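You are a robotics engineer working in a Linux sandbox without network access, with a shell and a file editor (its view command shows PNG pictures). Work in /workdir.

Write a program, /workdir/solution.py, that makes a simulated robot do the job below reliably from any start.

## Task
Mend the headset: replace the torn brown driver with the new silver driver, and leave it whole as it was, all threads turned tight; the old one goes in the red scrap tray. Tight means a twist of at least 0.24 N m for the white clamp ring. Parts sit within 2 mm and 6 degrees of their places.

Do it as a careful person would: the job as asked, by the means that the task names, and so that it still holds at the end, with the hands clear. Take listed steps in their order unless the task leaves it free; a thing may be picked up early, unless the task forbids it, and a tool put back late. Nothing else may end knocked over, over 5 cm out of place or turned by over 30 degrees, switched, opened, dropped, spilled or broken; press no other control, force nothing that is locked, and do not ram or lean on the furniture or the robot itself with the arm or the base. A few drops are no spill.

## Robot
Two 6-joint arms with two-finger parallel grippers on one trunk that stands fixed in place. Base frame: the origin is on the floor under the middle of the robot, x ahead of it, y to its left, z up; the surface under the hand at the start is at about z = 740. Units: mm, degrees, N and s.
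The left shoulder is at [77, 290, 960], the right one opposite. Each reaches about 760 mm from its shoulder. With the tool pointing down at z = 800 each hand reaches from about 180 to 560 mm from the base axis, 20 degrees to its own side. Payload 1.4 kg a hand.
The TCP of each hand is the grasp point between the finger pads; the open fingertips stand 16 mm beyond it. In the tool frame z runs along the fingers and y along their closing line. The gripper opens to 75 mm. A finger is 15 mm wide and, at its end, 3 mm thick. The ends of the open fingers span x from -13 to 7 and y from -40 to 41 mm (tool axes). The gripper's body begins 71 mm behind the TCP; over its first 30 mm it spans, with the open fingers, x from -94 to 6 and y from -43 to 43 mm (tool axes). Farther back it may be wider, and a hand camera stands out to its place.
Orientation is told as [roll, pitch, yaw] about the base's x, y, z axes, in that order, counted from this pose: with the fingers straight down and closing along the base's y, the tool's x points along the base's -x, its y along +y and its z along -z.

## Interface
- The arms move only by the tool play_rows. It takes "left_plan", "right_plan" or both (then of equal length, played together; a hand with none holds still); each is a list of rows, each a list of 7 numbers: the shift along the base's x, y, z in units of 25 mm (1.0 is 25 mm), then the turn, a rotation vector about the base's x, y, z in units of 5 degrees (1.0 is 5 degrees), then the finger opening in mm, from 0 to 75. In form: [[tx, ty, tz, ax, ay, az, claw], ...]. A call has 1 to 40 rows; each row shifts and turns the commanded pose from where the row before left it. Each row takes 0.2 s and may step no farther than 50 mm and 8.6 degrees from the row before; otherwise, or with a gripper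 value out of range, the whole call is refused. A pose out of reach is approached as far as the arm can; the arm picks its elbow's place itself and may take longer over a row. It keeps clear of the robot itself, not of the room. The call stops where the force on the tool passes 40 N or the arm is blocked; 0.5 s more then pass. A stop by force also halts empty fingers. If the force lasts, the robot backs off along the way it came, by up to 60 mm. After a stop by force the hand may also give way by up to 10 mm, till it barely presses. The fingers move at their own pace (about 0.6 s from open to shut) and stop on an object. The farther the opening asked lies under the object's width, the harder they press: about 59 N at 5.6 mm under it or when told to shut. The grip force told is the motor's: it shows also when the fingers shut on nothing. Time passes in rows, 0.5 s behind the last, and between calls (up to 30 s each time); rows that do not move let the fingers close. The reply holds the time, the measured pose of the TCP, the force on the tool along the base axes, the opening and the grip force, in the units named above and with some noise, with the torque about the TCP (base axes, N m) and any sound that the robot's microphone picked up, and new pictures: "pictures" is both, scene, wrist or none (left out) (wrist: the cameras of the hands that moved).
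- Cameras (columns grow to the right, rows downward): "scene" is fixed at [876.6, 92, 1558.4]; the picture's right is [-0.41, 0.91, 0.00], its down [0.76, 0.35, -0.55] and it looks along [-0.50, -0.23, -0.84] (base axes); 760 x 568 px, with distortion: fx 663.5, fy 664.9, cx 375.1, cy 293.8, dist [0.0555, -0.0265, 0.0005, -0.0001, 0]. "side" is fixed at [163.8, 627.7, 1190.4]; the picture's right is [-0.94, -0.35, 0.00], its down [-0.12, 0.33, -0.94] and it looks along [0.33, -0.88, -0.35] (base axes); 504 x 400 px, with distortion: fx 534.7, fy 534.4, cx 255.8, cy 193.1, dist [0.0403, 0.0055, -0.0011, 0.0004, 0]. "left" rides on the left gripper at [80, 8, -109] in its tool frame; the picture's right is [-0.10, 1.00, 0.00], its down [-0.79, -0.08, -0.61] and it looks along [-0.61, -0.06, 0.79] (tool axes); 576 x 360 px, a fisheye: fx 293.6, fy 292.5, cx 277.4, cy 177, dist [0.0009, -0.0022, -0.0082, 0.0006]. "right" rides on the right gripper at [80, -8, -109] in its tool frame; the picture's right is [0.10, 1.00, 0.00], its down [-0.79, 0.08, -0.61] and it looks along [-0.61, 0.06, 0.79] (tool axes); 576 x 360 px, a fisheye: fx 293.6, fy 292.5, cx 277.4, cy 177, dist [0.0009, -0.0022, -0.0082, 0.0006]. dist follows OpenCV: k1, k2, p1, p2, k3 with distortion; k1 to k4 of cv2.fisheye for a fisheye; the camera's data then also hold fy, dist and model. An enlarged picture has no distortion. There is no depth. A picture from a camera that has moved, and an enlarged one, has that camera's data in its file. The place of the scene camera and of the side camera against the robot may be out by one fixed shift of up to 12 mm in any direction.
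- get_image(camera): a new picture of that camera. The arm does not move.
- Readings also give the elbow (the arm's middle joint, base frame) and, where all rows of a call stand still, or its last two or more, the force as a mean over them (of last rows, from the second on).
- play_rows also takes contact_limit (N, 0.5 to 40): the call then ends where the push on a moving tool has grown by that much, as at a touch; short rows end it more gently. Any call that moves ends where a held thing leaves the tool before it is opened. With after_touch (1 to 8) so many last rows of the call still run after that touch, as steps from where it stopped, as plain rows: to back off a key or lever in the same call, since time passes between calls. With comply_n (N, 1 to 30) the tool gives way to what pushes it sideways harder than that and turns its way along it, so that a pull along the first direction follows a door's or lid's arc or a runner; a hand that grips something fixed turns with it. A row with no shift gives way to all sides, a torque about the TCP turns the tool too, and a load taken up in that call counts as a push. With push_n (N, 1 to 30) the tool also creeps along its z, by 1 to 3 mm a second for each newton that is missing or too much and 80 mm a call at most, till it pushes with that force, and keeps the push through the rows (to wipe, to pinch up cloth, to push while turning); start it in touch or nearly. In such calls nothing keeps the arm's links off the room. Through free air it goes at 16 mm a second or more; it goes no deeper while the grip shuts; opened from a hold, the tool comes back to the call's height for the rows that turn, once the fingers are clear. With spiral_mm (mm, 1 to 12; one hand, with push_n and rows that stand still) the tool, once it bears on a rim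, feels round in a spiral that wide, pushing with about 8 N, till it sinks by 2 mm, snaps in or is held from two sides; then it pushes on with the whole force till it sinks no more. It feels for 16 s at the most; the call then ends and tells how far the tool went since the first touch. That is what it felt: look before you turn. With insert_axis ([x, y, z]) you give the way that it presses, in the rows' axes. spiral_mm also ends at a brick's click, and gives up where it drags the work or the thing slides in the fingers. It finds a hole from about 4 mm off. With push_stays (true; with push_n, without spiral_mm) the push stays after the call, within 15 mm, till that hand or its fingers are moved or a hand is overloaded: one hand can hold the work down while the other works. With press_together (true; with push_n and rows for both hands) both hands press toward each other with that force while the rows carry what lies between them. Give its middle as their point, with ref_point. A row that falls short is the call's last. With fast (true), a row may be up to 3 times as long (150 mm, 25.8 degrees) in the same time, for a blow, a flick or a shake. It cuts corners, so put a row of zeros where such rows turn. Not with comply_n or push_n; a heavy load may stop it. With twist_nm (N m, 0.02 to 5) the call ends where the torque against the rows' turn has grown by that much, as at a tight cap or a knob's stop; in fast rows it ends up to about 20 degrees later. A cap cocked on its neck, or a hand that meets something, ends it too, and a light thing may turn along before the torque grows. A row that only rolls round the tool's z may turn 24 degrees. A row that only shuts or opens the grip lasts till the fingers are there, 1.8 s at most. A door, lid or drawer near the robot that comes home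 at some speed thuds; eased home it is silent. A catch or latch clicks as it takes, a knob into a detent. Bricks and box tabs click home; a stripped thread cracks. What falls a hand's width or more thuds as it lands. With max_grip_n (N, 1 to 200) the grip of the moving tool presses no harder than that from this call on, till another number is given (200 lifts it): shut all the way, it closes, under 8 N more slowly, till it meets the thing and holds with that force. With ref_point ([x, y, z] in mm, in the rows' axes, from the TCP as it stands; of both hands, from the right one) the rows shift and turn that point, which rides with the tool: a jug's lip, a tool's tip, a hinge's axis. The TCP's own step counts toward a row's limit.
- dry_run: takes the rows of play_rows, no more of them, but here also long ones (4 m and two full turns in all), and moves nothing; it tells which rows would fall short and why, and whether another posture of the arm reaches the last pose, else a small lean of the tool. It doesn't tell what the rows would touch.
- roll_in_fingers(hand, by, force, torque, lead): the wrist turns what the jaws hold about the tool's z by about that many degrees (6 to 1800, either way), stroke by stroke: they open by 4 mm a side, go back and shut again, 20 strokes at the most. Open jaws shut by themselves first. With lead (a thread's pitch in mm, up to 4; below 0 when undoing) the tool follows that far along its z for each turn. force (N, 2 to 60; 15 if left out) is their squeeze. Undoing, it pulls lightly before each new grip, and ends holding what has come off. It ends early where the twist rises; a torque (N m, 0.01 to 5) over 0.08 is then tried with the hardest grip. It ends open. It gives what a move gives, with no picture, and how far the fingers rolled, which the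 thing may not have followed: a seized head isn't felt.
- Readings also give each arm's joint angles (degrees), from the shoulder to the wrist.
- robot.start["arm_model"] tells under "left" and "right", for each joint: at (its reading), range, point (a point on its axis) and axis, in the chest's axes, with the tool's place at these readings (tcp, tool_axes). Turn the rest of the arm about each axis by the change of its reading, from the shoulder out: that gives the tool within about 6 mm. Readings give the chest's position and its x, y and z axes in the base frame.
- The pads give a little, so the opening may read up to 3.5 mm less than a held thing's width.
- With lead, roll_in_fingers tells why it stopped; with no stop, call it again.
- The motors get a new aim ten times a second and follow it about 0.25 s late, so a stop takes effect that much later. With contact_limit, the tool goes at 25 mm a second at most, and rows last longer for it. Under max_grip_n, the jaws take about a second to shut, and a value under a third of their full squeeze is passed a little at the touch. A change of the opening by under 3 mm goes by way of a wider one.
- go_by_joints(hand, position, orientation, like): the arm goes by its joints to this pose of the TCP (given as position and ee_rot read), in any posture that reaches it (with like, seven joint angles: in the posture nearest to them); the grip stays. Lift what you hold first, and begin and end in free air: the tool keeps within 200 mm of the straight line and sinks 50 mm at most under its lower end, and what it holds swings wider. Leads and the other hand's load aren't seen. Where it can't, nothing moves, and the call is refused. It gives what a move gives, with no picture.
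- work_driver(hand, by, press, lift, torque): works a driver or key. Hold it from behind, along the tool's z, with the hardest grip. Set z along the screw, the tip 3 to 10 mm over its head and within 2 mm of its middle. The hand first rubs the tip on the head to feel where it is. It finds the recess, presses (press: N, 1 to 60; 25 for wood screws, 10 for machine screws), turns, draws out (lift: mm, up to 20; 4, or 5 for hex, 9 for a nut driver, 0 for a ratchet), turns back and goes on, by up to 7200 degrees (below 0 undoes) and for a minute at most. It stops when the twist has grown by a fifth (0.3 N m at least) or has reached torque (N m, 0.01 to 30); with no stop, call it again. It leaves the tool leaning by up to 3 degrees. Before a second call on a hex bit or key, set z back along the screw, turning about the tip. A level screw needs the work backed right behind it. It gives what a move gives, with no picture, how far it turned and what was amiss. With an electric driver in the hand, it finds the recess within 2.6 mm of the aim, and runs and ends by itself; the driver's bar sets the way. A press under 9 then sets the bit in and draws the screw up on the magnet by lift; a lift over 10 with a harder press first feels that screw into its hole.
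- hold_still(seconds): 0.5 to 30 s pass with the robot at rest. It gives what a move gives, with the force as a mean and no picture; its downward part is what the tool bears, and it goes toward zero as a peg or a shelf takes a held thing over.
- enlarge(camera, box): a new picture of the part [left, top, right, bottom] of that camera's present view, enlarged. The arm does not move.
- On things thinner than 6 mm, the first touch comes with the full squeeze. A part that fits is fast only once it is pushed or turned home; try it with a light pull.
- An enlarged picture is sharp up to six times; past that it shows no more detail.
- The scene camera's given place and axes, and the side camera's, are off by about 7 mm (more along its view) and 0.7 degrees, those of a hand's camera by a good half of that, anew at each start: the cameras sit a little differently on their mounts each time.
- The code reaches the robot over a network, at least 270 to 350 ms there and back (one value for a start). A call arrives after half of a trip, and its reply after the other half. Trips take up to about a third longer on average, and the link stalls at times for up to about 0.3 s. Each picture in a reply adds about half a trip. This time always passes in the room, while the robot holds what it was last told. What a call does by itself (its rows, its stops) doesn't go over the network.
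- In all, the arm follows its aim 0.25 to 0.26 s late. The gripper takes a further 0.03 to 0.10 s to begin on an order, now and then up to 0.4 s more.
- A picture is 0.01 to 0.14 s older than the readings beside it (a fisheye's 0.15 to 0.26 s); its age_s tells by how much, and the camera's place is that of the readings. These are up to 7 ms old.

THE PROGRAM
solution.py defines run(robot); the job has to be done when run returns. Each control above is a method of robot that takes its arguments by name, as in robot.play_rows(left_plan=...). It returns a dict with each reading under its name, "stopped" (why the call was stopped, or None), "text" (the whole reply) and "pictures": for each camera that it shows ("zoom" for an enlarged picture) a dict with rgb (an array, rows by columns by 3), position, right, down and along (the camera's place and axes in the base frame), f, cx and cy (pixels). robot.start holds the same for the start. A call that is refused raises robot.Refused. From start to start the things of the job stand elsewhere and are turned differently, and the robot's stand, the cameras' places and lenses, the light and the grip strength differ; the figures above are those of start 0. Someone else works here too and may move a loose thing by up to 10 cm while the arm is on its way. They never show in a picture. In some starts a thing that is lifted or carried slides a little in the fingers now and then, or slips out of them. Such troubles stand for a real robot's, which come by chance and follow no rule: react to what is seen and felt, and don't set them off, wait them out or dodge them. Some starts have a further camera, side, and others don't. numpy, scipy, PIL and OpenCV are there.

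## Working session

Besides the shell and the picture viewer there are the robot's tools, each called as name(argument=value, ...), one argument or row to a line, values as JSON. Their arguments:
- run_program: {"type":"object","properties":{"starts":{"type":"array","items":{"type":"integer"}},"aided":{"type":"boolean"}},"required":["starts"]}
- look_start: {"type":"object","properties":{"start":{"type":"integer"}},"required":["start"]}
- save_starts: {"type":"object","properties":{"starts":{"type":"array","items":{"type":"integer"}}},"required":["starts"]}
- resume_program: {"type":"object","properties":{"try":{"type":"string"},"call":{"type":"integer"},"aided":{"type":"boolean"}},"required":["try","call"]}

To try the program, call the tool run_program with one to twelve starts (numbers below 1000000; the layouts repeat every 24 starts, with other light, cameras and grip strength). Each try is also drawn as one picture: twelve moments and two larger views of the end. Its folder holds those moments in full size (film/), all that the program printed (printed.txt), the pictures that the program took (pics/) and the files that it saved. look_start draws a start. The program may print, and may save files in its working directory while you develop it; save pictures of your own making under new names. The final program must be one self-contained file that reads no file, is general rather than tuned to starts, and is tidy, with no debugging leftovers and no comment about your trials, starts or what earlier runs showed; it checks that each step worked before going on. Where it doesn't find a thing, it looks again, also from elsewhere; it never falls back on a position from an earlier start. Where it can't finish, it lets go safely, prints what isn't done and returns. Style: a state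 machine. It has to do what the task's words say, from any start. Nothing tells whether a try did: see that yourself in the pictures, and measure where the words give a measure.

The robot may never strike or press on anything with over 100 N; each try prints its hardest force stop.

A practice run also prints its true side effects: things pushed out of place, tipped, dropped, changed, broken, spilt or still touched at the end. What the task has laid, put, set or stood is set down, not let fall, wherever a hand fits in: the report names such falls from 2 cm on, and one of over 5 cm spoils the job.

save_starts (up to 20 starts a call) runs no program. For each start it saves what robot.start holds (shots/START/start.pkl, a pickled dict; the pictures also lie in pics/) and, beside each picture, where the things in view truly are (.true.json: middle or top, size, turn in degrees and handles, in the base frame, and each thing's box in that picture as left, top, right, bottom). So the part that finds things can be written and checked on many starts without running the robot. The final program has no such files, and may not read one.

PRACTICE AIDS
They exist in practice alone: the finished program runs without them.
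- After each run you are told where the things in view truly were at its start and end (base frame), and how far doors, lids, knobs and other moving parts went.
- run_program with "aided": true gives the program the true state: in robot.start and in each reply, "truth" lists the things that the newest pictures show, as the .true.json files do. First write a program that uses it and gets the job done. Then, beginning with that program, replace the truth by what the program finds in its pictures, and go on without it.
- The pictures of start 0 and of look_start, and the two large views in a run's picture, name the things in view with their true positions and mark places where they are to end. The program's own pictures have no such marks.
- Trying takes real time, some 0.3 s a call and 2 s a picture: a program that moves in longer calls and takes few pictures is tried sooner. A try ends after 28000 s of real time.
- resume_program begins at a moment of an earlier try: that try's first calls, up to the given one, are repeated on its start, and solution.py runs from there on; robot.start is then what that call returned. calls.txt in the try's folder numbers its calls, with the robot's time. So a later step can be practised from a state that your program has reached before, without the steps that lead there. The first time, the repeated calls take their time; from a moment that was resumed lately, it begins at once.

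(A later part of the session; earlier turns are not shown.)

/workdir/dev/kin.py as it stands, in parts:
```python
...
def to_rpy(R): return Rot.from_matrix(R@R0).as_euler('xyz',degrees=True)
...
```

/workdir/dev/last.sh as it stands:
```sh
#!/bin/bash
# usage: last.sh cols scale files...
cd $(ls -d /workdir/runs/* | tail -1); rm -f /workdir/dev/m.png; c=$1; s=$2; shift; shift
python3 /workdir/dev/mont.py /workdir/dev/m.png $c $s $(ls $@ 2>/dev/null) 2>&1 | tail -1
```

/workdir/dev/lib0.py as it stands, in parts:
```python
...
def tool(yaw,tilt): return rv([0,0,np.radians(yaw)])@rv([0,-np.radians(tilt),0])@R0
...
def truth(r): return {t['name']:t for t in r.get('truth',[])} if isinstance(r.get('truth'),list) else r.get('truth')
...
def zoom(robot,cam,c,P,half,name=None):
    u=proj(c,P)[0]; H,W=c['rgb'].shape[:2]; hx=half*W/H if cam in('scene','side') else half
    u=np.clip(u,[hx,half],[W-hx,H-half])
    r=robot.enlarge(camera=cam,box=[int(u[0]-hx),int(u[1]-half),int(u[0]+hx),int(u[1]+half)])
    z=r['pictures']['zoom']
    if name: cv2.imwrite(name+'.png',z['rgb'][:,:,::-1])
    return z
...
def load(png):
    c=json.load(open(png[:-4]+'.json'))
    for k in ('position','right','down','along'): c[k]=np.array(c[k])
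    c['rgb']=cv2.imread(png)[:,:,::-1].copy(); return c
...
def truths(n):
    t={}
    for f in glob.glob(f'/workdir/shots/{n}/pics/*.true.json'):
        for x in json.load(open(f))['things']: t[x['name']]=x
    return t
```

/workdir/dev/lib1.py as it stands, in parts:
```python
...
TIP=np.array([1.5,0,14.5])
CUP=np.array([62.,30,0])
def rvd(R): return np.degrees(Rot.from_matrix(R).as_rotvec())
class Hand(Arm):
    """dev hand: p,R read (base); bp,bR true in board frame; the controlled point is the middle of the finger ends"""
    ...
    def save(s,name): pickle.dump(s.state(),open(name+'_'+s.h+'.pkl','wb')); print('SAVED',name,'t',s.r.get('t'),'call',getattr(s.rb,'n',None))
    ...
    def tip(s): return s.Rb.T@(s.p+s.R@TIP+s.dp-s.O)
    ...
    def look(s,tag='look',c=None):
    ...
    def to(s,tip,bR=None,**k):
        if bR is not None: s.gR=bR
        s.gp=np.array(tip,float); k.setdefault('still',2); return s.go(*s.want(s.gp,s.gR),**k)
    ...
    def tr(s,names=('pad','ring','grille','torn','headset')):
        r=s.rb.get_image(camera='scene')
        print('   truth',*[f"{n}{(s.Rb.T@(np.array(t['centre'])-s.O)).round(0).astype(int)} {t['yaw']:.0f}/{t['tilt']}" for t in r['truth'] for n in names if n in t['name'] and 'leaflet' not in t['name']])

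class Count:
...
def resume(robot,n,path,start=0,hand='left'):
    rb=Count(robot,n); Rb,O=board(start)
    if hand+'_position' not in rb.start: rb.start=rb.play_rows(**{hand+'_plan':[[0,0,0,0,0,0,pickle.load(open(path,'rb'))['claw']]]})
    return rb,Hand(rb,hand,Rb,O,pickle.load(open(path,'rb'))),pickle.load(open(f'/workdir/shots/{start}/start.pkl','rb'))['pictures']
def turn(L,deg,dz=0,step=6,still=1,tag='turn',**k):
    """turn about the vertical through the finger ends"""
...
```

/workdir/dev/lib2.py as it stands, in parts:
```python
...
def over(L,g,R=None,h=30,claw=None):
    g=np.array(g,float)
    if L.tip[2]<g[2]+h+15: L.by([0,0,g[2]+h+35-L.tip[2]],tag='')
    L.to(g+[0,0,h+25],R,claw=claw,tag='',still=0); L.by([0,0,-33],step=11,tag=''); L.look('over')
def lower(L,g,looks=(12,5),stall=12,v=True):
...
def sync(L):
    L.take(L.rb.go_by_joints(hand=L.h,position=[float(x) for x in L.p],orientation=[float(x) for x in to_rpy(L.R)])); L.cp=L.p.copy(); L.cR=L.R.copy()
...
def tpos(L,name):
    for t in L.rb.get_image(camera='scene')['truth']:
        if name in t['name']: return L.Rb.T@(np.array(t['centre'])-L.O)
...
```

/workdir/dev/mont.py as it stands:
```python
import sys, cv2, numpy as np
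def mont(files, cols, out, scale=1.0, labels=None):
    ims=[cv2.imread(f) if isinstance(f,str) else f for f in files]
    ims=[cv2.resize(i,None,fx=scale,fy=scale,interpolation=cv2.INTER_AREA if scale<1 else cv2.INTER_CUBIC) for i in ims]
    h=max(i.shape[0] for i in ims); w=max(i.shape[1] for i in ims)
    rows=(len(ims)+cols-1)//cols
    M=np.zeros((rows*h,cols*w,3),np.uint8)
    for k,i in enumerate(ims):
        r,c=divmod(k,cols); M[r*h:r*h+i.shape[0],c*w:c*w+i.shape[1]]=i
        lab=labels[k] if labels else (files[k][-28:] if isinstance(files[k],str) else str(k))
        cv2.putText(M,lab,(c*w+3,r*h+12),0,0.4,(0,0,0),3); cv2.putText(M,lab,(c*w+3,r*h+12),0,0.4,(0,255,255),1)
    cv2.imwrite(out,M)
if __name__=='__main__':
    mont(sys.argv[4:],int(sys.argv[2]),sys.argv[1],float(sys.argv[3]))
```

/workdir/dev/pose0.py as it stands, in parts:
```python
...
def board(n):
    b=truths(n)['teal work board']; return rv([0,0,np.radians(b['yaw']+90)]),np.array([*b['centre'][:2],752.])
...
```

```bash
cd /workdir; cat > solution.py <<'E'
import sys; sys.path.insert(0,'/workdir/dev')
from lib2 import *
def run(robot):
    rb,L,S=resume(robot,571,'/workdir/runs/025_start0/ring_left.pkl'); N=('ring','headset')
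    L.by([0,0,-10],max_grip_n=200,still=2)
    for k in range(26):
        r=turn(L,-2.5,tag=''); t=truth(rb.get_image(camera='scene')) if k%2 else None
        print(k,'yaw %.1f lag %.1f'%(to_rpy(L.bR)[2],rvd(L.R@L.cR.T)[2]),'F',L.F,'T',L.T,L.tip.round(1),t and [(t[n]['yaw'],t[n]['tilt']) for n in ('white clamp ring','one-ear headset')],[l for l in r['text'].split('\n') if 'sound' in l or 'micro' in l])
        if L.T[2]>1.3: break
E
```

```text
(no output)
```

resume_program(
  try="025_start0",
  call=571,
  aided=true,
)

```text
start 0: the program ran to its end; ended at 983 s after 37 calls; force stops 0; side effects: hs ring is still touched; picture: runs/026_start0/film.png
truly, at the start (base frame, mm): new silver driver middle [424.0, -84.0, 760.0], turned -74.0 degrees; copper grille middle [497.0, 95.0, 789.0], turned -90.0 degrees; white clamp ring middle [497.0, 95.0, 787.0], turned -90.0 degrees; grey ear pad middle [497.0, 95.0, 793.0], turned -90.0 degrees; torn brown driver middle [497.0, 95.0, 783.0], turned -90.0 degrees; scrap top [395.0, -215.0, 756.0], turned -90.0 degrees; one-ear headset middle [437.0, 97.0, 768.0], turned -90.0 degrees; red scrap tray middle [395.0, -215.0, 763.0], turned -90.0 degrees; teal work board middle [435.0, 65.0, 756.0], turned -90.0 degrees
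truly, at the end (base frame, mm): new silver driver middle [424.0, -84.0, 760.0], turned -74.0 degrees; copper grille middle [499.0, 93.0, 789.0], turned -109.0 degrees; white clamp ring middle [499.0, 93.0, 787.0], turned -115.0 degrees; grey ear pad middle [391.0, 318.0, 767.0], turned -64.0 degrees; torn brown driver middle [499.0, 93.0, 783.0], turned -105.0 degrees; scrap top [395.0, -215.0, 756.0], turned -90.0 degrees; one-ear headset middle [439.0, 98.0, 769.0], turned -92.0 degrees; teal work board middle [435.0, 65.0, 756.0], turned -90.0 degrees; red scrap tray middle [395.0, -215.0, 763.0], turned -90.0 degrees; headset leaflet middle [783.0, -31.0, 873.0], turned -80.0 degrees
go t=947.7 tip=[64.  31.5 31.2] yaw=-13.3 err=[0.2 0.  9.4] 0.0 F=[0.5 0.2 3.5] T=[ 0.15  0.08 -0.06] w=52.2 ff=57.9 
0 yaw -14.4 lag 1.4 F [ 0.4 -0.5  3.3] T [ 0.13 -0.01  0.08] [63.7 31.5 31.2] None []
1 yaw -16.2 lag 2.2 F [-1.  -1.   2.9] T [0.21 0.05 0.2 ] [63.2 30.7 31.4] [(-67.0, 0), (-90.0, 0)] []
2 yaw -18.7 lag 2.1 F [ 0.9 -2.1  3.8] T [0.3  0.04 0.23] [63.4 31.3 31.5] None []
3 yaw -21.0 lag 2.3 F [ 0.  -1.5  2. ] T [0.26 0.09 0.22] [63.4 31.2 31.5] [(-72.0, 0), (-90.0, 0)] []
4 yaw -23.3 lag 2.5 F [ 3.1 -2.5  2.8] T [0.29 0.02 0.28] [63.6 31.3 31.6] None []
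5 yaw -25.6 lag 2.7 F [ 0.1 -1.2  3.5] T [0.25 0.01 0.29] [63.3 31.  31.5] [(-77.0, 0), (-90.0, 0)] []
6 yaw -27.7 lag 3.1 F [ 0.1 -1.9  4.3] T [0.26 0.03 0.31] [63.3 30.9 31.5] None []
7 yaw -30.0 lag 3.4 F [ 1.3 -1.8  1.1] T [ 0.22 -0.04  0.45] [63.9 31.5 31.5] [(-81.0, 0), (-90.0, 0)] []
8 yaw -32.4 lag 3.5 F [-2.8 -0.2  3.5] T [ 0.18 -0.1   0.4 ] [63.3 30.3 30.9] None []
9 yaw -34.8 lag 3.5 F [-0.7 -1.7  2. ] T [ 0.17 -0.01  0.35] [63.1 29.7 31.6] [(-86.0, 0), (-90.0, 0)] []
10 yaw -36.8 lag 4.0 F [-2.4 -1.3  2.8] T [ 0.23 -0.07  0.49] [63.3 30.  31.5] None []
11 yaw -38.9 lag 4.4 F [-0.9 -1.2  1.9] T [ 0.26 -0.09  0.56] [63.8 30.5 31.2] [(-90.0, 0), (-91.0, 0)] []
12 yaw -41.1 lag 4.7 F [-3.9  0.   3.3] T [ 0.22 -0.13  0.57] [63.7 29.9 31.2] None []
13 yaw -43.5 lag 4.8 F [-4.9  0.3  3.3] T [ 0.23 -0.12  0.64] [63.8 29.6 31.3] [(-95.0, 0), (-91.0, 0)] []
14 yaw -45.7 lag 5.1 F [-5.5  0.1  2.4] T [ 0.12 -0.19  0.7 ] [63.9 28.6 31.3] None []
15 yaw -47.8 lag 5.5 F [-6.5 -0.1  2.7] T [ 0.06 -0.16  0.75] [63.9 28.4 31.5] [(-99.0, 1), (-92.0, 1)] []
16 yaw -50.0 lag 5.8 F [-2.1 -1.7  2.6] T [ 0.14 -0.1   0.78] [64.2 28.9 31.5] None []
17 yaw -52.0 lag 6.3 F [-5.3 -0.4  3. ] T [ 0.13 -0.14  0.87] [64.1 28.2 31.5] [(-103.0, 1), (-92.0, 1)] []
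18 yaw -54.2 lag 6.5 F [-0.1 -2.7  2.9] T [ 0.15 -0.17  0.95] [63.7 27.3 31.7] None []
19 yaw -55.8 lag 7.4 F [-0.3 -2.3  3.4] T [ 0.13 -0.17  0.98] [64.  27.9 31.7] [(-107.0, 1), (-92.0, 1)] []
20 yaw -58.0 lag 7.8 F [-3.  -1.   3.5] T [ 0.14 -0.15  1.04] [63.9 27.6 31.6] None []
21 yaw -59.9 lag 8.4 F [-3.1 -1.1  2.8] T [ 0.12 -0.08  1.16] [63.9 27.5 31.6] [(-110.0, 1), (-92.0, 1)] []
22 yaw -62.2 lag 8.6 F [-5.3 -1.3  2.8] T [ 0.1  -0.11  1.2 ] [63.9 27.4 31.6] None []
23 yaw -64.1 lag 9.2 F [-4.7 -0.5  2.8] T [ 0.09 -0.06  1.31] [64.  27.5 31.6] [(-114.0, 1), (-92.0, 1)] []
```

```bash
cd /workdir; cat > solution.py <<'E'
import sys; sys.path.insert(0,'/workdir/dev')
from lib2 import *
def run(robot):
    rb=Count(robot,608); Rb,O=board(0); S=pickle.load(open(f'/workdir/shots/0/start.pkl','rb'))['pictures']
    rb.start=rb.play_rows(left_plan=[[0,0,0,0,0,0,66]]*3+[[0,0,.4,0,0,0,66]]*8); L=Hand(rb,'left',Rb,O,pickle.load(open('/workdir/runs/025_start0/ring_left.pkl','rb'))); L.claw=66; sync(L); L.look()
    N=('pad','ring','headset'); L.tr(N); side=lambda n,h=35: zoom(rb,'side',S['side'],L.O+CUP+[0,0,h],44,n)
    snd=lambda: print('   snd',[l for l in L.r['text'].split('\n') if 'sound' in l or 'micro' in l])
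    G=np.array([-44,253,0.]); R=tool(0,12); g=G+[0,38,18]
    L.to(g+[0,0,90],R,tag=''); over(L,g,R,claw=40); L.zoom(G+[0,0,15],130,'a')
    lower(L,g,looks=(8,),stall=3); L.go(claw=0,still=8,max_grip_n=30); L.look('GRASPED'); L.zoom(G+[0,0,15],150,'b'); t=tpos(L,'pad'); off=rv([0,0,np.radians(-25)])@((L.tip-t)*[1,1,0]); L.tr(N)
    L.by([0,0,100],step=8,tag=''); L.tr(N); C=np.array([64,28,0.]); R=tool(-25,12); over(L,C+off+[0,0,50],R); L.to(L.tip+[0,0,-5],R); L.look(); L.zoom(C+[0,0,45],150,'c'); L.tr(N); side('d',50)
    lower(L,C+off+[0,0,36],looks=(26,18),stall=7); snd(); L.look('seat'); print('OFF',off,'result',L.tip-C); L.tr(N); L.zoom(C+[0,0,40],150,'e'); side('f')
    L.go(claw=40,still=3); snd(); L.tr(N); L.by([0,0,55],step=8,tag=''); side('g'); L.save('pad')
    over(L,C+[0,0,56],R,claw=72); L.zoom(C+[0,0,40],130,'h'); lower(L,C+[0,0,40],looks=(),stall=3); L.tr(N)
    for i in range(8): L.by([0,0,-5],still=1); snd()
    L.tr(N); side('i'); L.by([0,0,100],step=10); L.tr(N); L.look(); L.zoom(C+[0,0,40],110,'j')
E
```

```text
(no output)
```

resume_program(
  try="026_start0",
  call=608,
  aided=true,
)

```text
start 0: the program ran to its end; ended at 1076 s after 73 calls; force stops 0; side effects: none; picture: runs/027_start0/film.png
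truly, at the start (base frame, mm): new silver driver middle [424.0, -84.0, 760.0], turned -74.0 degrees; copper grille middle [497.0, 95.0, 789.0], turned -90.0 degrees; white clamp ring middle [497.0, 95.0, 787.0], turned -90.0 degrees; grey ear pad middle [497.0, 95.0, 793.0], turned -90.0 degrees; torn brown driver middle [497.0, 95.0, 783.0], turned -90.0 degrees; scrap top [395.0, -215.0, 756.0], turned -90.0 degrees; one-ear headset middle [437.0, 97.0, 768.0], turned -90.0 degrees; red scrap tray middle [395.0, -215.0, 763.0], turned -90.0 degrees; teal work board middle [435.0, 65.0, 756.0], turned -90.0 degrees
truly, at the end (base frame, mm): new silver driver middle [424.0, -84.0, 760.0], turned -74.0 degrees; copper grille middle [499.0, 93.0, 789.0], turned -109.0 degrees; white clamp ring middle [499.0, 93.0, 786.0], turned -115.0 degrees; grey ear pad middle [499.0, 93.0, 793.0], turned -90.0 degrees; torn brown driver middle [499.0, 93.0, 783.0], turned -104.0 degrees; scrap top [395.0, -215.0, 756.0], turned -90.0 degrees; one-ear headset middle [439.0, 97.0, 768.0], turned -92.0 degrees; teal work board middle [435.0, 65.0, 756.0], turned -90.0 degrees; red scrap tray middle [395.0, -215.0, 763.0], turned -90.0 degrees; headset leaflet middle [783.0, -31.0, 873.0], turned -80.0 degrees
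  60.5 61.7] rpy=[ -0.2 -12.3 -25.1] dp=[ 0.7 -1.6  0.2] n=226
  lower tip=[79.3 60.5 49.3] rpy=[ -0.1 -12.7 -25.4] dp=[ 0.3 -3.1  0.4] n=198
lower [79.54 62.74 36.  ] path [ 2.4 -2.6 35.3] [-0.  -1.8 25.8] [ 1.2 -2.3 20.6] [ 0.3 -0.9 13.2] [-0.1 -1.5 11. ] [ 0.1 -1.5 10.9] [ 0.1 -1.4 10.5] F [ 1.7 -0.9  8.6] idle 8.740916226463515
   snd []
seat tip=[79.5 61.  47.2] rpy=[  0.  -12.8 -25.6] dp=[ 0.1 -3.4  1. ] n=206
OFF [15.54 34.74  0.  ] result [15.52 33.04 47.16]
   truth ring[64 28 35] -115/0 pad[64 26 46] -90/1 headset[ 4 33 17] -92/0
go t=1044.1 tip=[81.2 62.8 44.3] yaw=-25.6 err=[ 3.3 -3.7 16.4] -0.2 F=[1.3 0.1 5.1] T=[0.03 0.11 0.03] w=39.4 ff=0.1 
   snd []
   truth ring[64 28 34] -115/0 pad[64 28 42] -90/0 headset[ 4 33 16] -92/0
SAVED pad t 1046.8 call 656
over tip=[65.9 26.9 84.3] rpy=[ -0.4 -12.3 -25.2] dp=[ 0.8 -2.1 -0. ] n=235
lower [64. 28. 40.] path [ 0.2 -0.5 35.5] [ 0.9 -0.8 29.1] [ 1.6 -1.7 22.1] [ 1.3 -1.1 17.3] [ 1.3 -1.2 16.8] F [ 2.6 -0.8  8.2] idle 6.901088376651842
   truth ring[64 28 34] -115/0 pad[64 28 41] -90/0 headset[ 4 33 16] -92/0
go t=1060.4 tip=[65.2 27.1 56.9] yaw=-25.1 err=[ 3.2 -4.6 23.7] -0.5 F=[ 3.5 -2.8  9.5] T=[ 0.1   0.04 -0.01] w=72.3 ff=0.1 
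   snd []
go t=1061.6 tip=[65.2 27.  56.7] yaw=-25.1 err=[ 3.2 -4.7 28.5] -0.5 F=[ 2.5 -2.2 11.2] T=[ 0.11  0.01 -0.03] w=72.3 ff=0.2 
   snd []
go t=1062.8 tip=[65.1 26.7 56.4] yaw=-25.1 err=[ 3.1 -5.  33.2] -0.5 F=[ 1.  -0.4 12.6] T=[0.06 0.   0.01] w=72.3 ff=0.0 
   snd []
go t=1064.0 tip=[65.3 27.3 55.9] yaw=-25.1 err=[ 3.3 -4.4 37.7] -0.5 F=[ 1.7 -0.4 14.9] T=[ 0.08  0.04 -0.01] w=72.3 ff=0.1 
   snd []
go t=1065.2 tip=[65.3 27.2 55.7] yaw=-25.1 err=[ 3.3 -4.5 42.5] -0.5 F=[ 0.4  0.  14.9] T=[0.12 0.08 0.  ] w=72.3 ff=0.0 
   snd []
go t=1066.5 tip=[65.3 27.1 55.5] yaw=-25.1 err=[ 3.2 -4.5 47.3] -0.5 F=[ 0.6  0.9 16.5] T=[0.03 0.04 0.  ] w=72.3 ff=0.0 
   snd []
go t=1067.7 tip=[65.4 27.1 55.4] yaw=-25.1 err=[ 3.3 -4.5 52.2] -0.5 F=[-1.2  0.3 18. ] T=[0.1  0.03 0.01] w=72.3 ff=0.0 
   snd []
go t=1068.9 tip=[65.3 27.  55.2] yaw=-25.1 err=[ 3.2 -4.6 57. ] -0.5 F=[-2.2  0.8 19.7] T=[ 0.04  0.06 -0.03] w=72.3 ff=0.0 
   snd []
   truth ring[64 28 34] -115/0 pad[64 28 41] -90/0 headset[ 4 32 16] -92/0
go t=1072.6 tip=[58.6 30.6 89.4] yaw=-25.1 err=[-2.9 -1.4 -8.7] -0.5 F=[-3.1  1.4 -1.5] T=[-0.03  0.   -0.08] w=72.4 ff=0.1 
   truth ring[64 28 34] -115/0 pad[64 28 41] -90/0 headset[ 4 32 16] -92/0
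look tip=[58.1 30.4 88.6] rpy=[ -0.3 -10.6 -25.2] dp=[ 0.2 -2.6 -1. ] n=247
```

```bash
cd /workdir; cat runs/027*/printed.txt | head -22 | cut -c1-200;  dev/last.sh 4 0.6 [a-k].png
```

```text
look tip=[61.2 33.6 90. ] rpy=[ -2.4 -10.8 -71.8] dp=[-0.5 -3.1 -0.8] n=230
   truth ring[64 28 34] -115/0 pad[-44 253  15] -64/0 headset[ 4 33 16] -92/0
over tip=[-39.3 289.9  47.2] rpy=[  0.6 -13.2  -1.2] dp=[ 1.6 -0.4  2.1] n=251
  lower tip=[-42.1 290.8  26. ] rpy=[  0.6 -13.2  -1. ] dp=[ 2.4 -0.2  2.5] n=232
lower [-44. 291.  18.] path [ 3.2 -0.9 20.3] [ 1.5 -0.3 11.7] [ 1.3 -0.4  7.8] [1.  0.  4.7] [0.5 0.2 2.1] [0.2 0.1 0.3] F [0.6 0.5 1.4] idle 0
go t=1010.3 tip=[-45.2 290.9  16.4] yaw=-1.0 err=[ 2.  -4.1  0.8] -0.5 F=[-1.3 -0.3  0.6] T=[-0.05 -0.05  0.03] w=18.1 ff=28.3 
GRASPED tip=[-45.6 291.1  16.3] rpy=[  0.6 -13.2  -0.8] dp=[2.  0.  2.4] n=196
   truth ring[64 28 34] -115/0 pad[-45 253  15] -65/1 headset[ 4 33 16] -92/0
   truth ring[64 28 34] -115/0 pad[-51 252 107] -65/1 headset[ 4 33 16] -92/0
over tip=[81.1 61.5 78.4] rpy=[ -0.6 -12.1 -24.3] dp=[ 1.4 -0.6  0.4] n=232
go t=1025.0 tip=[81.5 60.1 78.1] yaw=-24.8 err=[ 0.3 -1.3  4.7] 0.1 F=[0.9 0.1 1.8] T=[-0.03  0.06  0.04] w=18.1 ff=28.1 
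look tip=[81.3 59.6 77.8] rpy=[ -0.3 -12.2 -24.8] dp=[ 1.2 -1.1  0.1] n=233
   truth ring[64 28 34] -115/0 pad[65 24 77] -89/1 headset[ 4 33 16] -92/0
  lower tip=[79.  60.5 61.7] rpy=[ -0.2 -12.3 -25.1] dp=[ 0.7 -1.6  0.2] n=226
  lower tip=[79.3 60.5 49.3] rpy=[ -0.1 -12.7 -25.4] dp=[ 0.3 -3.1  0.4] n=198
lower [79.54 62.74 36.  ] path [ 2.4 -2.6 35.3] [-0.  -1.8 25.8] [ 1.2 -2.3 20.6] [ 0.3 -0.9 13.2] [-0.1 -1.5 11. ] [ 0.1 -1.5 10.9] [ 0.1 -1.4 10.5] F [ 1.7 -0.9  8.6] idle 8.740916226463515
   snd []
seat tip=[79.5 61.  47.2] rpy=[  0.  -12.8 -25.6] dp=[ 0.1 -3.4  1. ] n=206
OFF [15.54 34.74  0.  ] result [15.52 33.04 47.16]
   truth ring[64 28 35] -115/0 pad[64 26 46] -90/1 headset[ 4 33 17] -92/0
go t=1044.1 tip=[81.2 62.8 44.3] yaw=-25.6 err=[ 3.3 -3.7 16.4] -0.2 F=[1.3 0.1 5.1] T=[0.03 0.11 0.03] w=39.4 ff=0.1 
   snd []
```

View /workdir/dev/m.png

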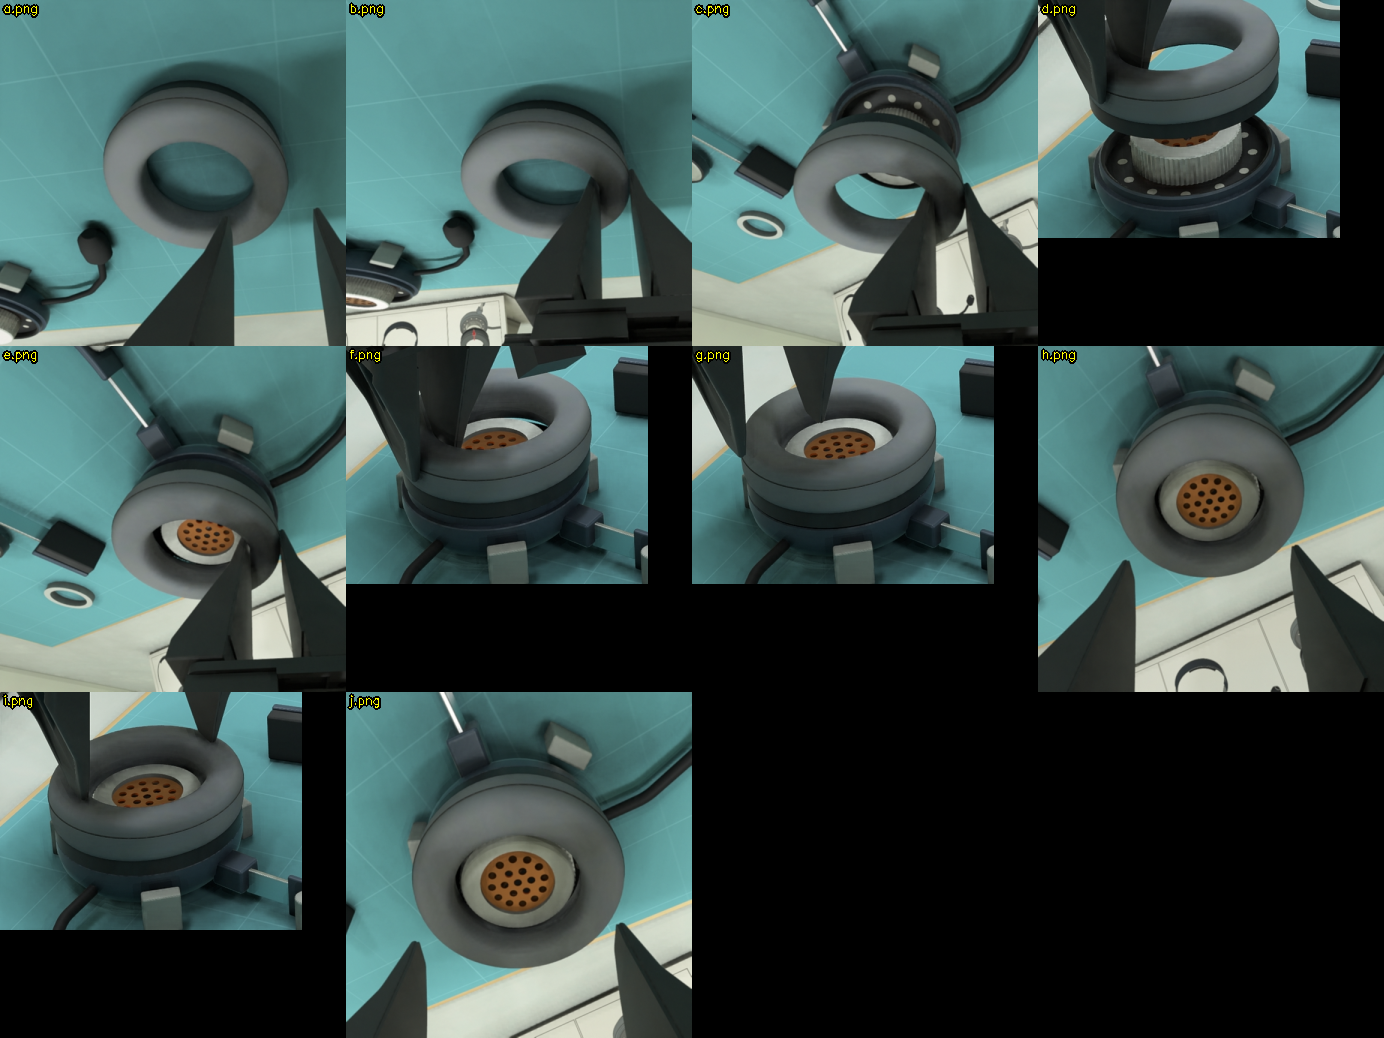

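```bash
cd /workdir/dev; cat > t1.py <<'E'
from lib1 import *
def need(K,P,h,el):
    d=P[:2]-K.pt[0][:2]; yaw=np.degrees(np.arctan2(d[1],d[0]))
    for t in range(10,60,2):
        R=tool(yaw,t); q,e=K.ik(np.array([P[0],P[1],752+h])-R@TIP,R,[-yaw,45,70,50,90,0])
        if e<1 and q[2]>el: return t
    return 99
for n in range(24):
    st=pickle.load(open(f'../shots/{n}/start.pkl','rb')); T=truths(n); Rb,O=board(n); KL,KR=Kin(st,'left'),Kin(st,'right')
    c=O+Rb@CUP; d=np.array(T['new silver driver']['centre']); t=np.array(T['red scrap tray']['centre']); B=lambda p:(Rb.T@(p-O))[:2].round().astype(int)
    print(n,'cup',c[:2].round(),need(KL,c,36,45),need(KL,c,100,30),'| drv',d[:2],B(d),'L',need(KL,d,12,40),'R',need(KR,d,12,40),need(KR,d,12,30),need(KR,d,60,22),'| tray',t[:2],B(t),int(T['red scrap tray']['yaw']),'L',need(KL,t,15,40),'R',need(KR,t,15,40), 'side' in st['pictures'])
print(KL.rng,KL.pt)
E
python3 t1.py
```

```text
0 cup [497.  95.] 10 10 | drv [424. -84.] [ -11 -149] L 14 R 10 10 10 | tray [ 395. -215.] [ -40 -280] -90 L 32 R 10 True
1 cup [497.  95.] 10 10 | drv [ 484. -186.] [  49 -251] L 40 R 10 10 10 | tray [ 395. -215.] [ -40 -280] -90 L 32 R 10 True
2 cup [426. 136.] 10 10 | drv [624. -74.] [  54 -259] L 48 R 30 28 30 | tray [ 573. -156.] [ -40 -281] -45 L 50 R 14 True
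3 cup [547. 195.] 10 10 | drv [506.  17.] [  21 -148] L 14 R 18 16 16 | tray [ 445. -115.] [ -40 -280] -90 L 22 R 10 True
4 cup [447. 195.] 10 10 | drv [503.  -7.] [ 118 -172] L 16 R 14 12 12 | tray [ 495. -107.] [ 110 -272] 7 L 28 R 10 True
5 cup [497. 145.] 10 10 | drv [582. 148.] [147  33] L 16 R 50 48 48 | tray [ 395. -165.] [ -40 -280] -90 L 24 R 10 True
6 cup [497. 195.] 10 10 | drv [502. -94.] [  67 -259] L 28 R 10 10 10 | tray [ 395. -115.] [ -40 -280] -90 L 14 R 10 True
7 cup [497. 195.] 10 10 | drv [525.  12.] [  90 -153] L 18 R 20 18 20 | tray [422. -57.] [ -13 -222] -179 L 10 R 10 True
8 cup [447. 145.] 10 10 | drv [425. -32.] [  40 -147] L 10 R 10 10 10 | tray [ 345. -165.] [ -40 -280] -90 L 18 R 10 True
9 cup [547. 195.] 10 10 | drv [617. -34.] [ 132 -199] L 40 R 32 32 32 | tray [470. -50.] [ -15 -215] 36 L 16 R 10 True
10 cup [497. 145.] 10 10 | drv [ 492. -159.] [  57 -274] L 36 R 10 10 10 | tray [ 395. -165.] [ -40 -280] -90 L 24 R 10 True
11 cup [447. 145.] 10 10 | drv [ 528. -135.] [ 143 -250] L 38 R 10 10 10 | tray [ 345. -165.] [ -40 -280] -90 L 18 R 10 True
12 cup [547. 145.] 12 12 | drv [532. -95.] [  47 -210] L 32 R 10 10 10 | tray [ 445. -165.] [ -40 -280] -90 L 30 R 10 True
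13 cup [497. 145.] 10 10 | drv [ 580. -118.] [ 145 -233] L 46 R 18 16 18 | tray [429. -83.] [  -6 -198] 81 L 14 R 10 True
14 cup [547.  95.] 16 16 | drv [ 598. -195.] [ 113 -260] L 99 R 18 16 16 | tray [ 445. -215.] [ -40 -280] -90 L 40 R 10 True
15 cup [497.  45.] 10 10 | drv [ 506. -218.] [  71 -233] L 50 R 10 10 10 | tray [ 395. -265.] [ -40 -280] -90 L 42 R 10 True
16 cup [547.  95.] 16 16 | drv [ 636. -190.] [ 151 -255] L 99 R 26 24 26 | tray [ 472. -158.] [ -13 -223] 10 L 32 R 10 True
17 cup [447.  95.] 10 10 | drv [ 403. -109.] [  18 -174] L 14 R 10 10 10 | tray [ 345. -215.] [ -40 -280] -90 L 26 R 10 True
18 cup [547.  95.] 16 16 | drv [ 500. -106.] [  15 -171] L 28 R 10 10 10 | tray [ 445. -215.] [ -40 -280] -90 L 40 R 10 True
19 cup [497. 195.] 10 10 | drv [506. -78.] [  71 -243] L 26 R 10 10 10 | tray [ 395. -115.] [ -40 -280] -90 L 14 R 10 True
20 cup [447.  95.] 10 10 | drv [ 486. -221.] [ 101 -286] L 46 R 10 10 10 | tray [ 345. -215.] [ -40 -280] -90 L 26 R 10 True
21 cup [497. 145.] 10 10 | drv [574. -55.] [ 139 -170] L 34 R 22 20 22 | tray [ 395. -165.] [ -40 -280] -90 L 24 R 10 True
22 cup [547.  95.] 16 16 | drv [ 626. -185.] [ 141 -250] L 99 R 24 22 24 | tray [ 445. -215.] [ -40 -280] -90 L 40 R 10 True
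23 cup [547. 145.] 12 12 | drv [539. -29.] [  54 -144] L 24 R 18 16 18 | tray [ 523. -137.] [  38 -252] 148 L 38 R 10 True
[[-148.  173.]
 [ -88.  118.]
 [   2.  175.]
 [ -88.   88.]
 [   2.  178.]
 [-118.  118.]] [[  60.   300.   919.2]
 [  75.3  312.9  960.1]
 [  89.3  324.7 1223.5]
 [ 281.9  487.4 1216.3]
 [ 312.5  513.3 1142.6]
 [ 282.3  488.3 1107. ]]
```

```bash
cd /workdir; ls; ls dev; wc -l dev/*.py; cat dev/lib0.py dev/kin.py
```

```text
dev
pics
runs
shots
solution.py
start0
__pycache__
edge.py
fing.py
kin.py
last.sh
lib0.py
lib1.py
lib2.py
m.png
m2.png
mont.py
plot.py
pose0.py
see.py
t1.py
t2.py
   24 dev/edge.py
   36 dev/fing.py
   31 dev/kin.py
   60 dev/lib0.py
  102 dev/lib1.py
   35 dev/lib2.py
   14 dev/mont.py
   18 dev/plot.py
   86 dev/pose0.py
   24 dev/see.py
   12 dev/t1.py
   18 dev/t2.py
  460 total
import numpy as np, cv2, pickle, time
from kin import *
np.set_printoptions(precision=2,suppress=True,linewidth=200)
def tool(yaw,tilt): return rv([0,0,np.radians(yaw)])@rv([0,-np.radians(tilt),0])@R0
class Arm:
    def __init__(s,robot,hand,cmd=None):
        s.rb=robot; s.h=hand; s.take(robot.start); s.cp=s.p.copy(); s.cR=s.R.copy(); s.claw=min(s.w,75)
    def take(s,r):
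        s.r=r; h=s.h
        if h+'_position' in r:
            s.p=np.array(r[h+'_position']); s.R=rpy(r[h+'_ee_rot']); s.F=np.array(r[h+'_force']); s.T=np.array(r[h+'_wrist_torque']); s.w=r[h+'_gripper_width']; s.ff=r[h+'_finger_force']; s.q=np.array(r[h+'_joint angles'])
    def show(s,tag=''):
        print(f"{tag:10s} t={s.r.get('t')} {s.h} p={s.p} rpy={to_rpy(s.R)} err={s.p-s.cp} {np.degrees(Rot.from_matrix(s.R@s.cR.T).as_rotvec())} F={s.F} T={s.T} w={s.w} ff={s.ff} stop={s.r['stopped']}")
    def rows(s,rows,**k):
        r=s.rb.play_rows(**{s.h+'_plan':[[float(x) for x in a] for a in rows]},**k); s.take(r); return r
    def go(s,p=None,R=None,claw=None,step=25,ang=5,still=0,tag='go',**k):
        p=s.cp if p is None else np.array(p,float); R=s.cR if R is None else R
        if claw is not None: s.claw=claw
        d=p-s.cp; w=np.degrees(Rot.from_matrix(R@s.cR.T).as_rotvec())
        n=int(max(1,np.ceil(np.linalg.norm(d)/step),np.ceil(np.linalg.norm(w)/ang)))
        cl=float(np.clip(s.claw,0,75))
        r=s.rows([[*(d/n/25),*(w/n/5),cl]]*n+[[0,0,0,0,0,0,cl]]*still,**k)
        if r['stopped'] and np.linalg.norm(d)>1e-6:
            f=np.clip((s.p-s.cp)@d/(d@d),-1,1); p=s.cp+f*d; R=rv(np.radians(w)*max(f,0))@s.cR
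        s.cp=p.copy(); s.cR=R.copy()
        if tag or r['stopped']: s.show(tag)
        return r
    def by(s,d,**k): return s.go(s.cp+np.array(d,float),**k)
def truth(r): return {t['name']:t for t in r.get('truth',[])} if isinstance(r.get('truth'),list) else r.get('truth')
def proj(c,P):
    P=np.atleast_2d(P)-c['position']; x,y,z=P@c['right'],P@c['down'],P@c['along']
    if c.get('model')=='fisheye':
        r=np.hypot(x,y); th=np.arctan2(r,z); k=c['dist']; d=th*(1+k[0]*th**2+k[1]*th**4+k[2]*th**6+k[3]*th**8)/np.maximum(r,1e-9); u,v=x*d,y*d
    else:
        u,v=x/z,y/z
        if c.get('model')=='radial':
            k=c['dist']; r2=u*u+v*v; g=1+k[0]*r2+k[1]*r2**2+k[4]*r2**3
            u,v=u*g+2*k[2]*u*v+k[3]*(r2+2*u*u),v*g+k[2]*(r2+2*v*v)+2*k[3]*u*v
    return np.c_[c['cx']+c['f']*u,c['cy']+c.get('fy',c['f'])*v]
def zoom(robot,cam,c,P,half,name=None):
    u=proj(c,P)[0]; H,W=c['rgb'].shape[:2]; hx=half*W/H if cam in('scene','side') else half
    u=np.clip(u,[hx,half],[W-hx,H-half])
    r=robot.enlarge(camera=cam,box=[int(u[0]-hx),int(u[1]-half),int(u[0]+hx),int(u[1]+half)])
    z=r['pictures']['zoom']
    if name: cv2.imwrite(name+'.png',z['rgb'][:,:,::-1])
    return z
import json,glob,os
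def load(png):
    c=json.load(open(png[:-4]+'.json'))
    for k in ('position','right','down','along'): c[k]=np.array(c[k])
    c['rgb']=cv2.imread(png)[:,:,::-1].copy(); return c
def rectify(c,z,x0,x1,y0,y1,s=2.0,O=np.zeros(3),Rw=np.eye(3)):
    X,Y=np.meshgrid(np.arange(x1,x0,-1/s),np.arange(y1,y0,-1/s),indexing='ij')
    u=proj(c,np.c_[X.ravel(),Y.ravel(),np.full(X.size,z)]@Rw.T+O).reshape(*X.shape,2).astype(np.float32)
    return cv2.remap(c['rgb'],u[...,0],u[...,1],cv2.INTER_CUBIC)
def truths(n):
    t={}
    for f in glob.glob(f'/workdir/shots/{n}/pics/*.true.json'):
        for x in json.load(open(f))['things']: t[x['name']]=x
    return t
import numpy as np
from scipy.spatial.transform import Rotation as Rot
R0=np.diag([-1.,1,-1])
def rv(v): return Rot.from_rotvec(v).as_matrix()
def rpy(a): return Rot.from_euler('xyz',a,degrees=True).as_matrix()@R0
def to_rpy(R): return Rot.from_matrix(R@R0).as_euler('xyz',degrees=True)
class Kin:
    def __init__(s,start,hand):
        m=start['arm_model'][hand]; s.idx=[0,1,3,4,5,6]
        s.at=np.array(m['at'])[s.idx]; s.rng=np.array(m['range'])[s.idx]
        c=np.array(start['chest position'])
        s.pt=np.array(m['point'])[s.idx]+c; s.ax=np.array(m['axis'])[s.idx]; s.ax/=np.linalg.norm(s.ax,axis=1)[:,None]
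        s.tcp=np.array(m['tcp'])+c; s.R=Rot.from_matrix(np.array(m['tool_axes']).T).as_matrix()
    def fk(s,q):
        R=np.eye(3); t=np.zeros(3); A=[];P=[]
        for i in range(6):
            A.append(R@s.ax[i]); P.append(R@s.pt[i]+t)
            Ri=rv(s.ax[i]*np.radians(q[i]-s.at[i])); t=R@(s.pt[i]-Ri@s.pt[i])+t; R=R@Ri
        p=R@s.tcp+t; A=np.array(A);P=np.array(P)
        J=np.vstack([np.cross(A,p-P).T,A.T])
        return p,R@s.R,J,P
    def ik(s,p,R,q0=None):
        q=s.at.copy() if q0 is None else np.array(q0,float)
        for k in range(100):
            pp,RR,J,_=s.fk(q)
            e=np.r_[p-pp,200*Rot.from_matrix(R@RR.T).as_rotvec()]
            if np.linalg.norm(e)<0.05: break
            J=J*np.r_[1,1,1,200,200,200][:,None]
            d=np.degrees(J.T@np.linalg.solve(J@J.T+100*np.eye(6),e)); d*=min(1,15/np.abs(d).max())
            q=np.clip(q+d,s.rng[:,0],s.rng[:,1])
        return q,np.linalg.norm(e)
```

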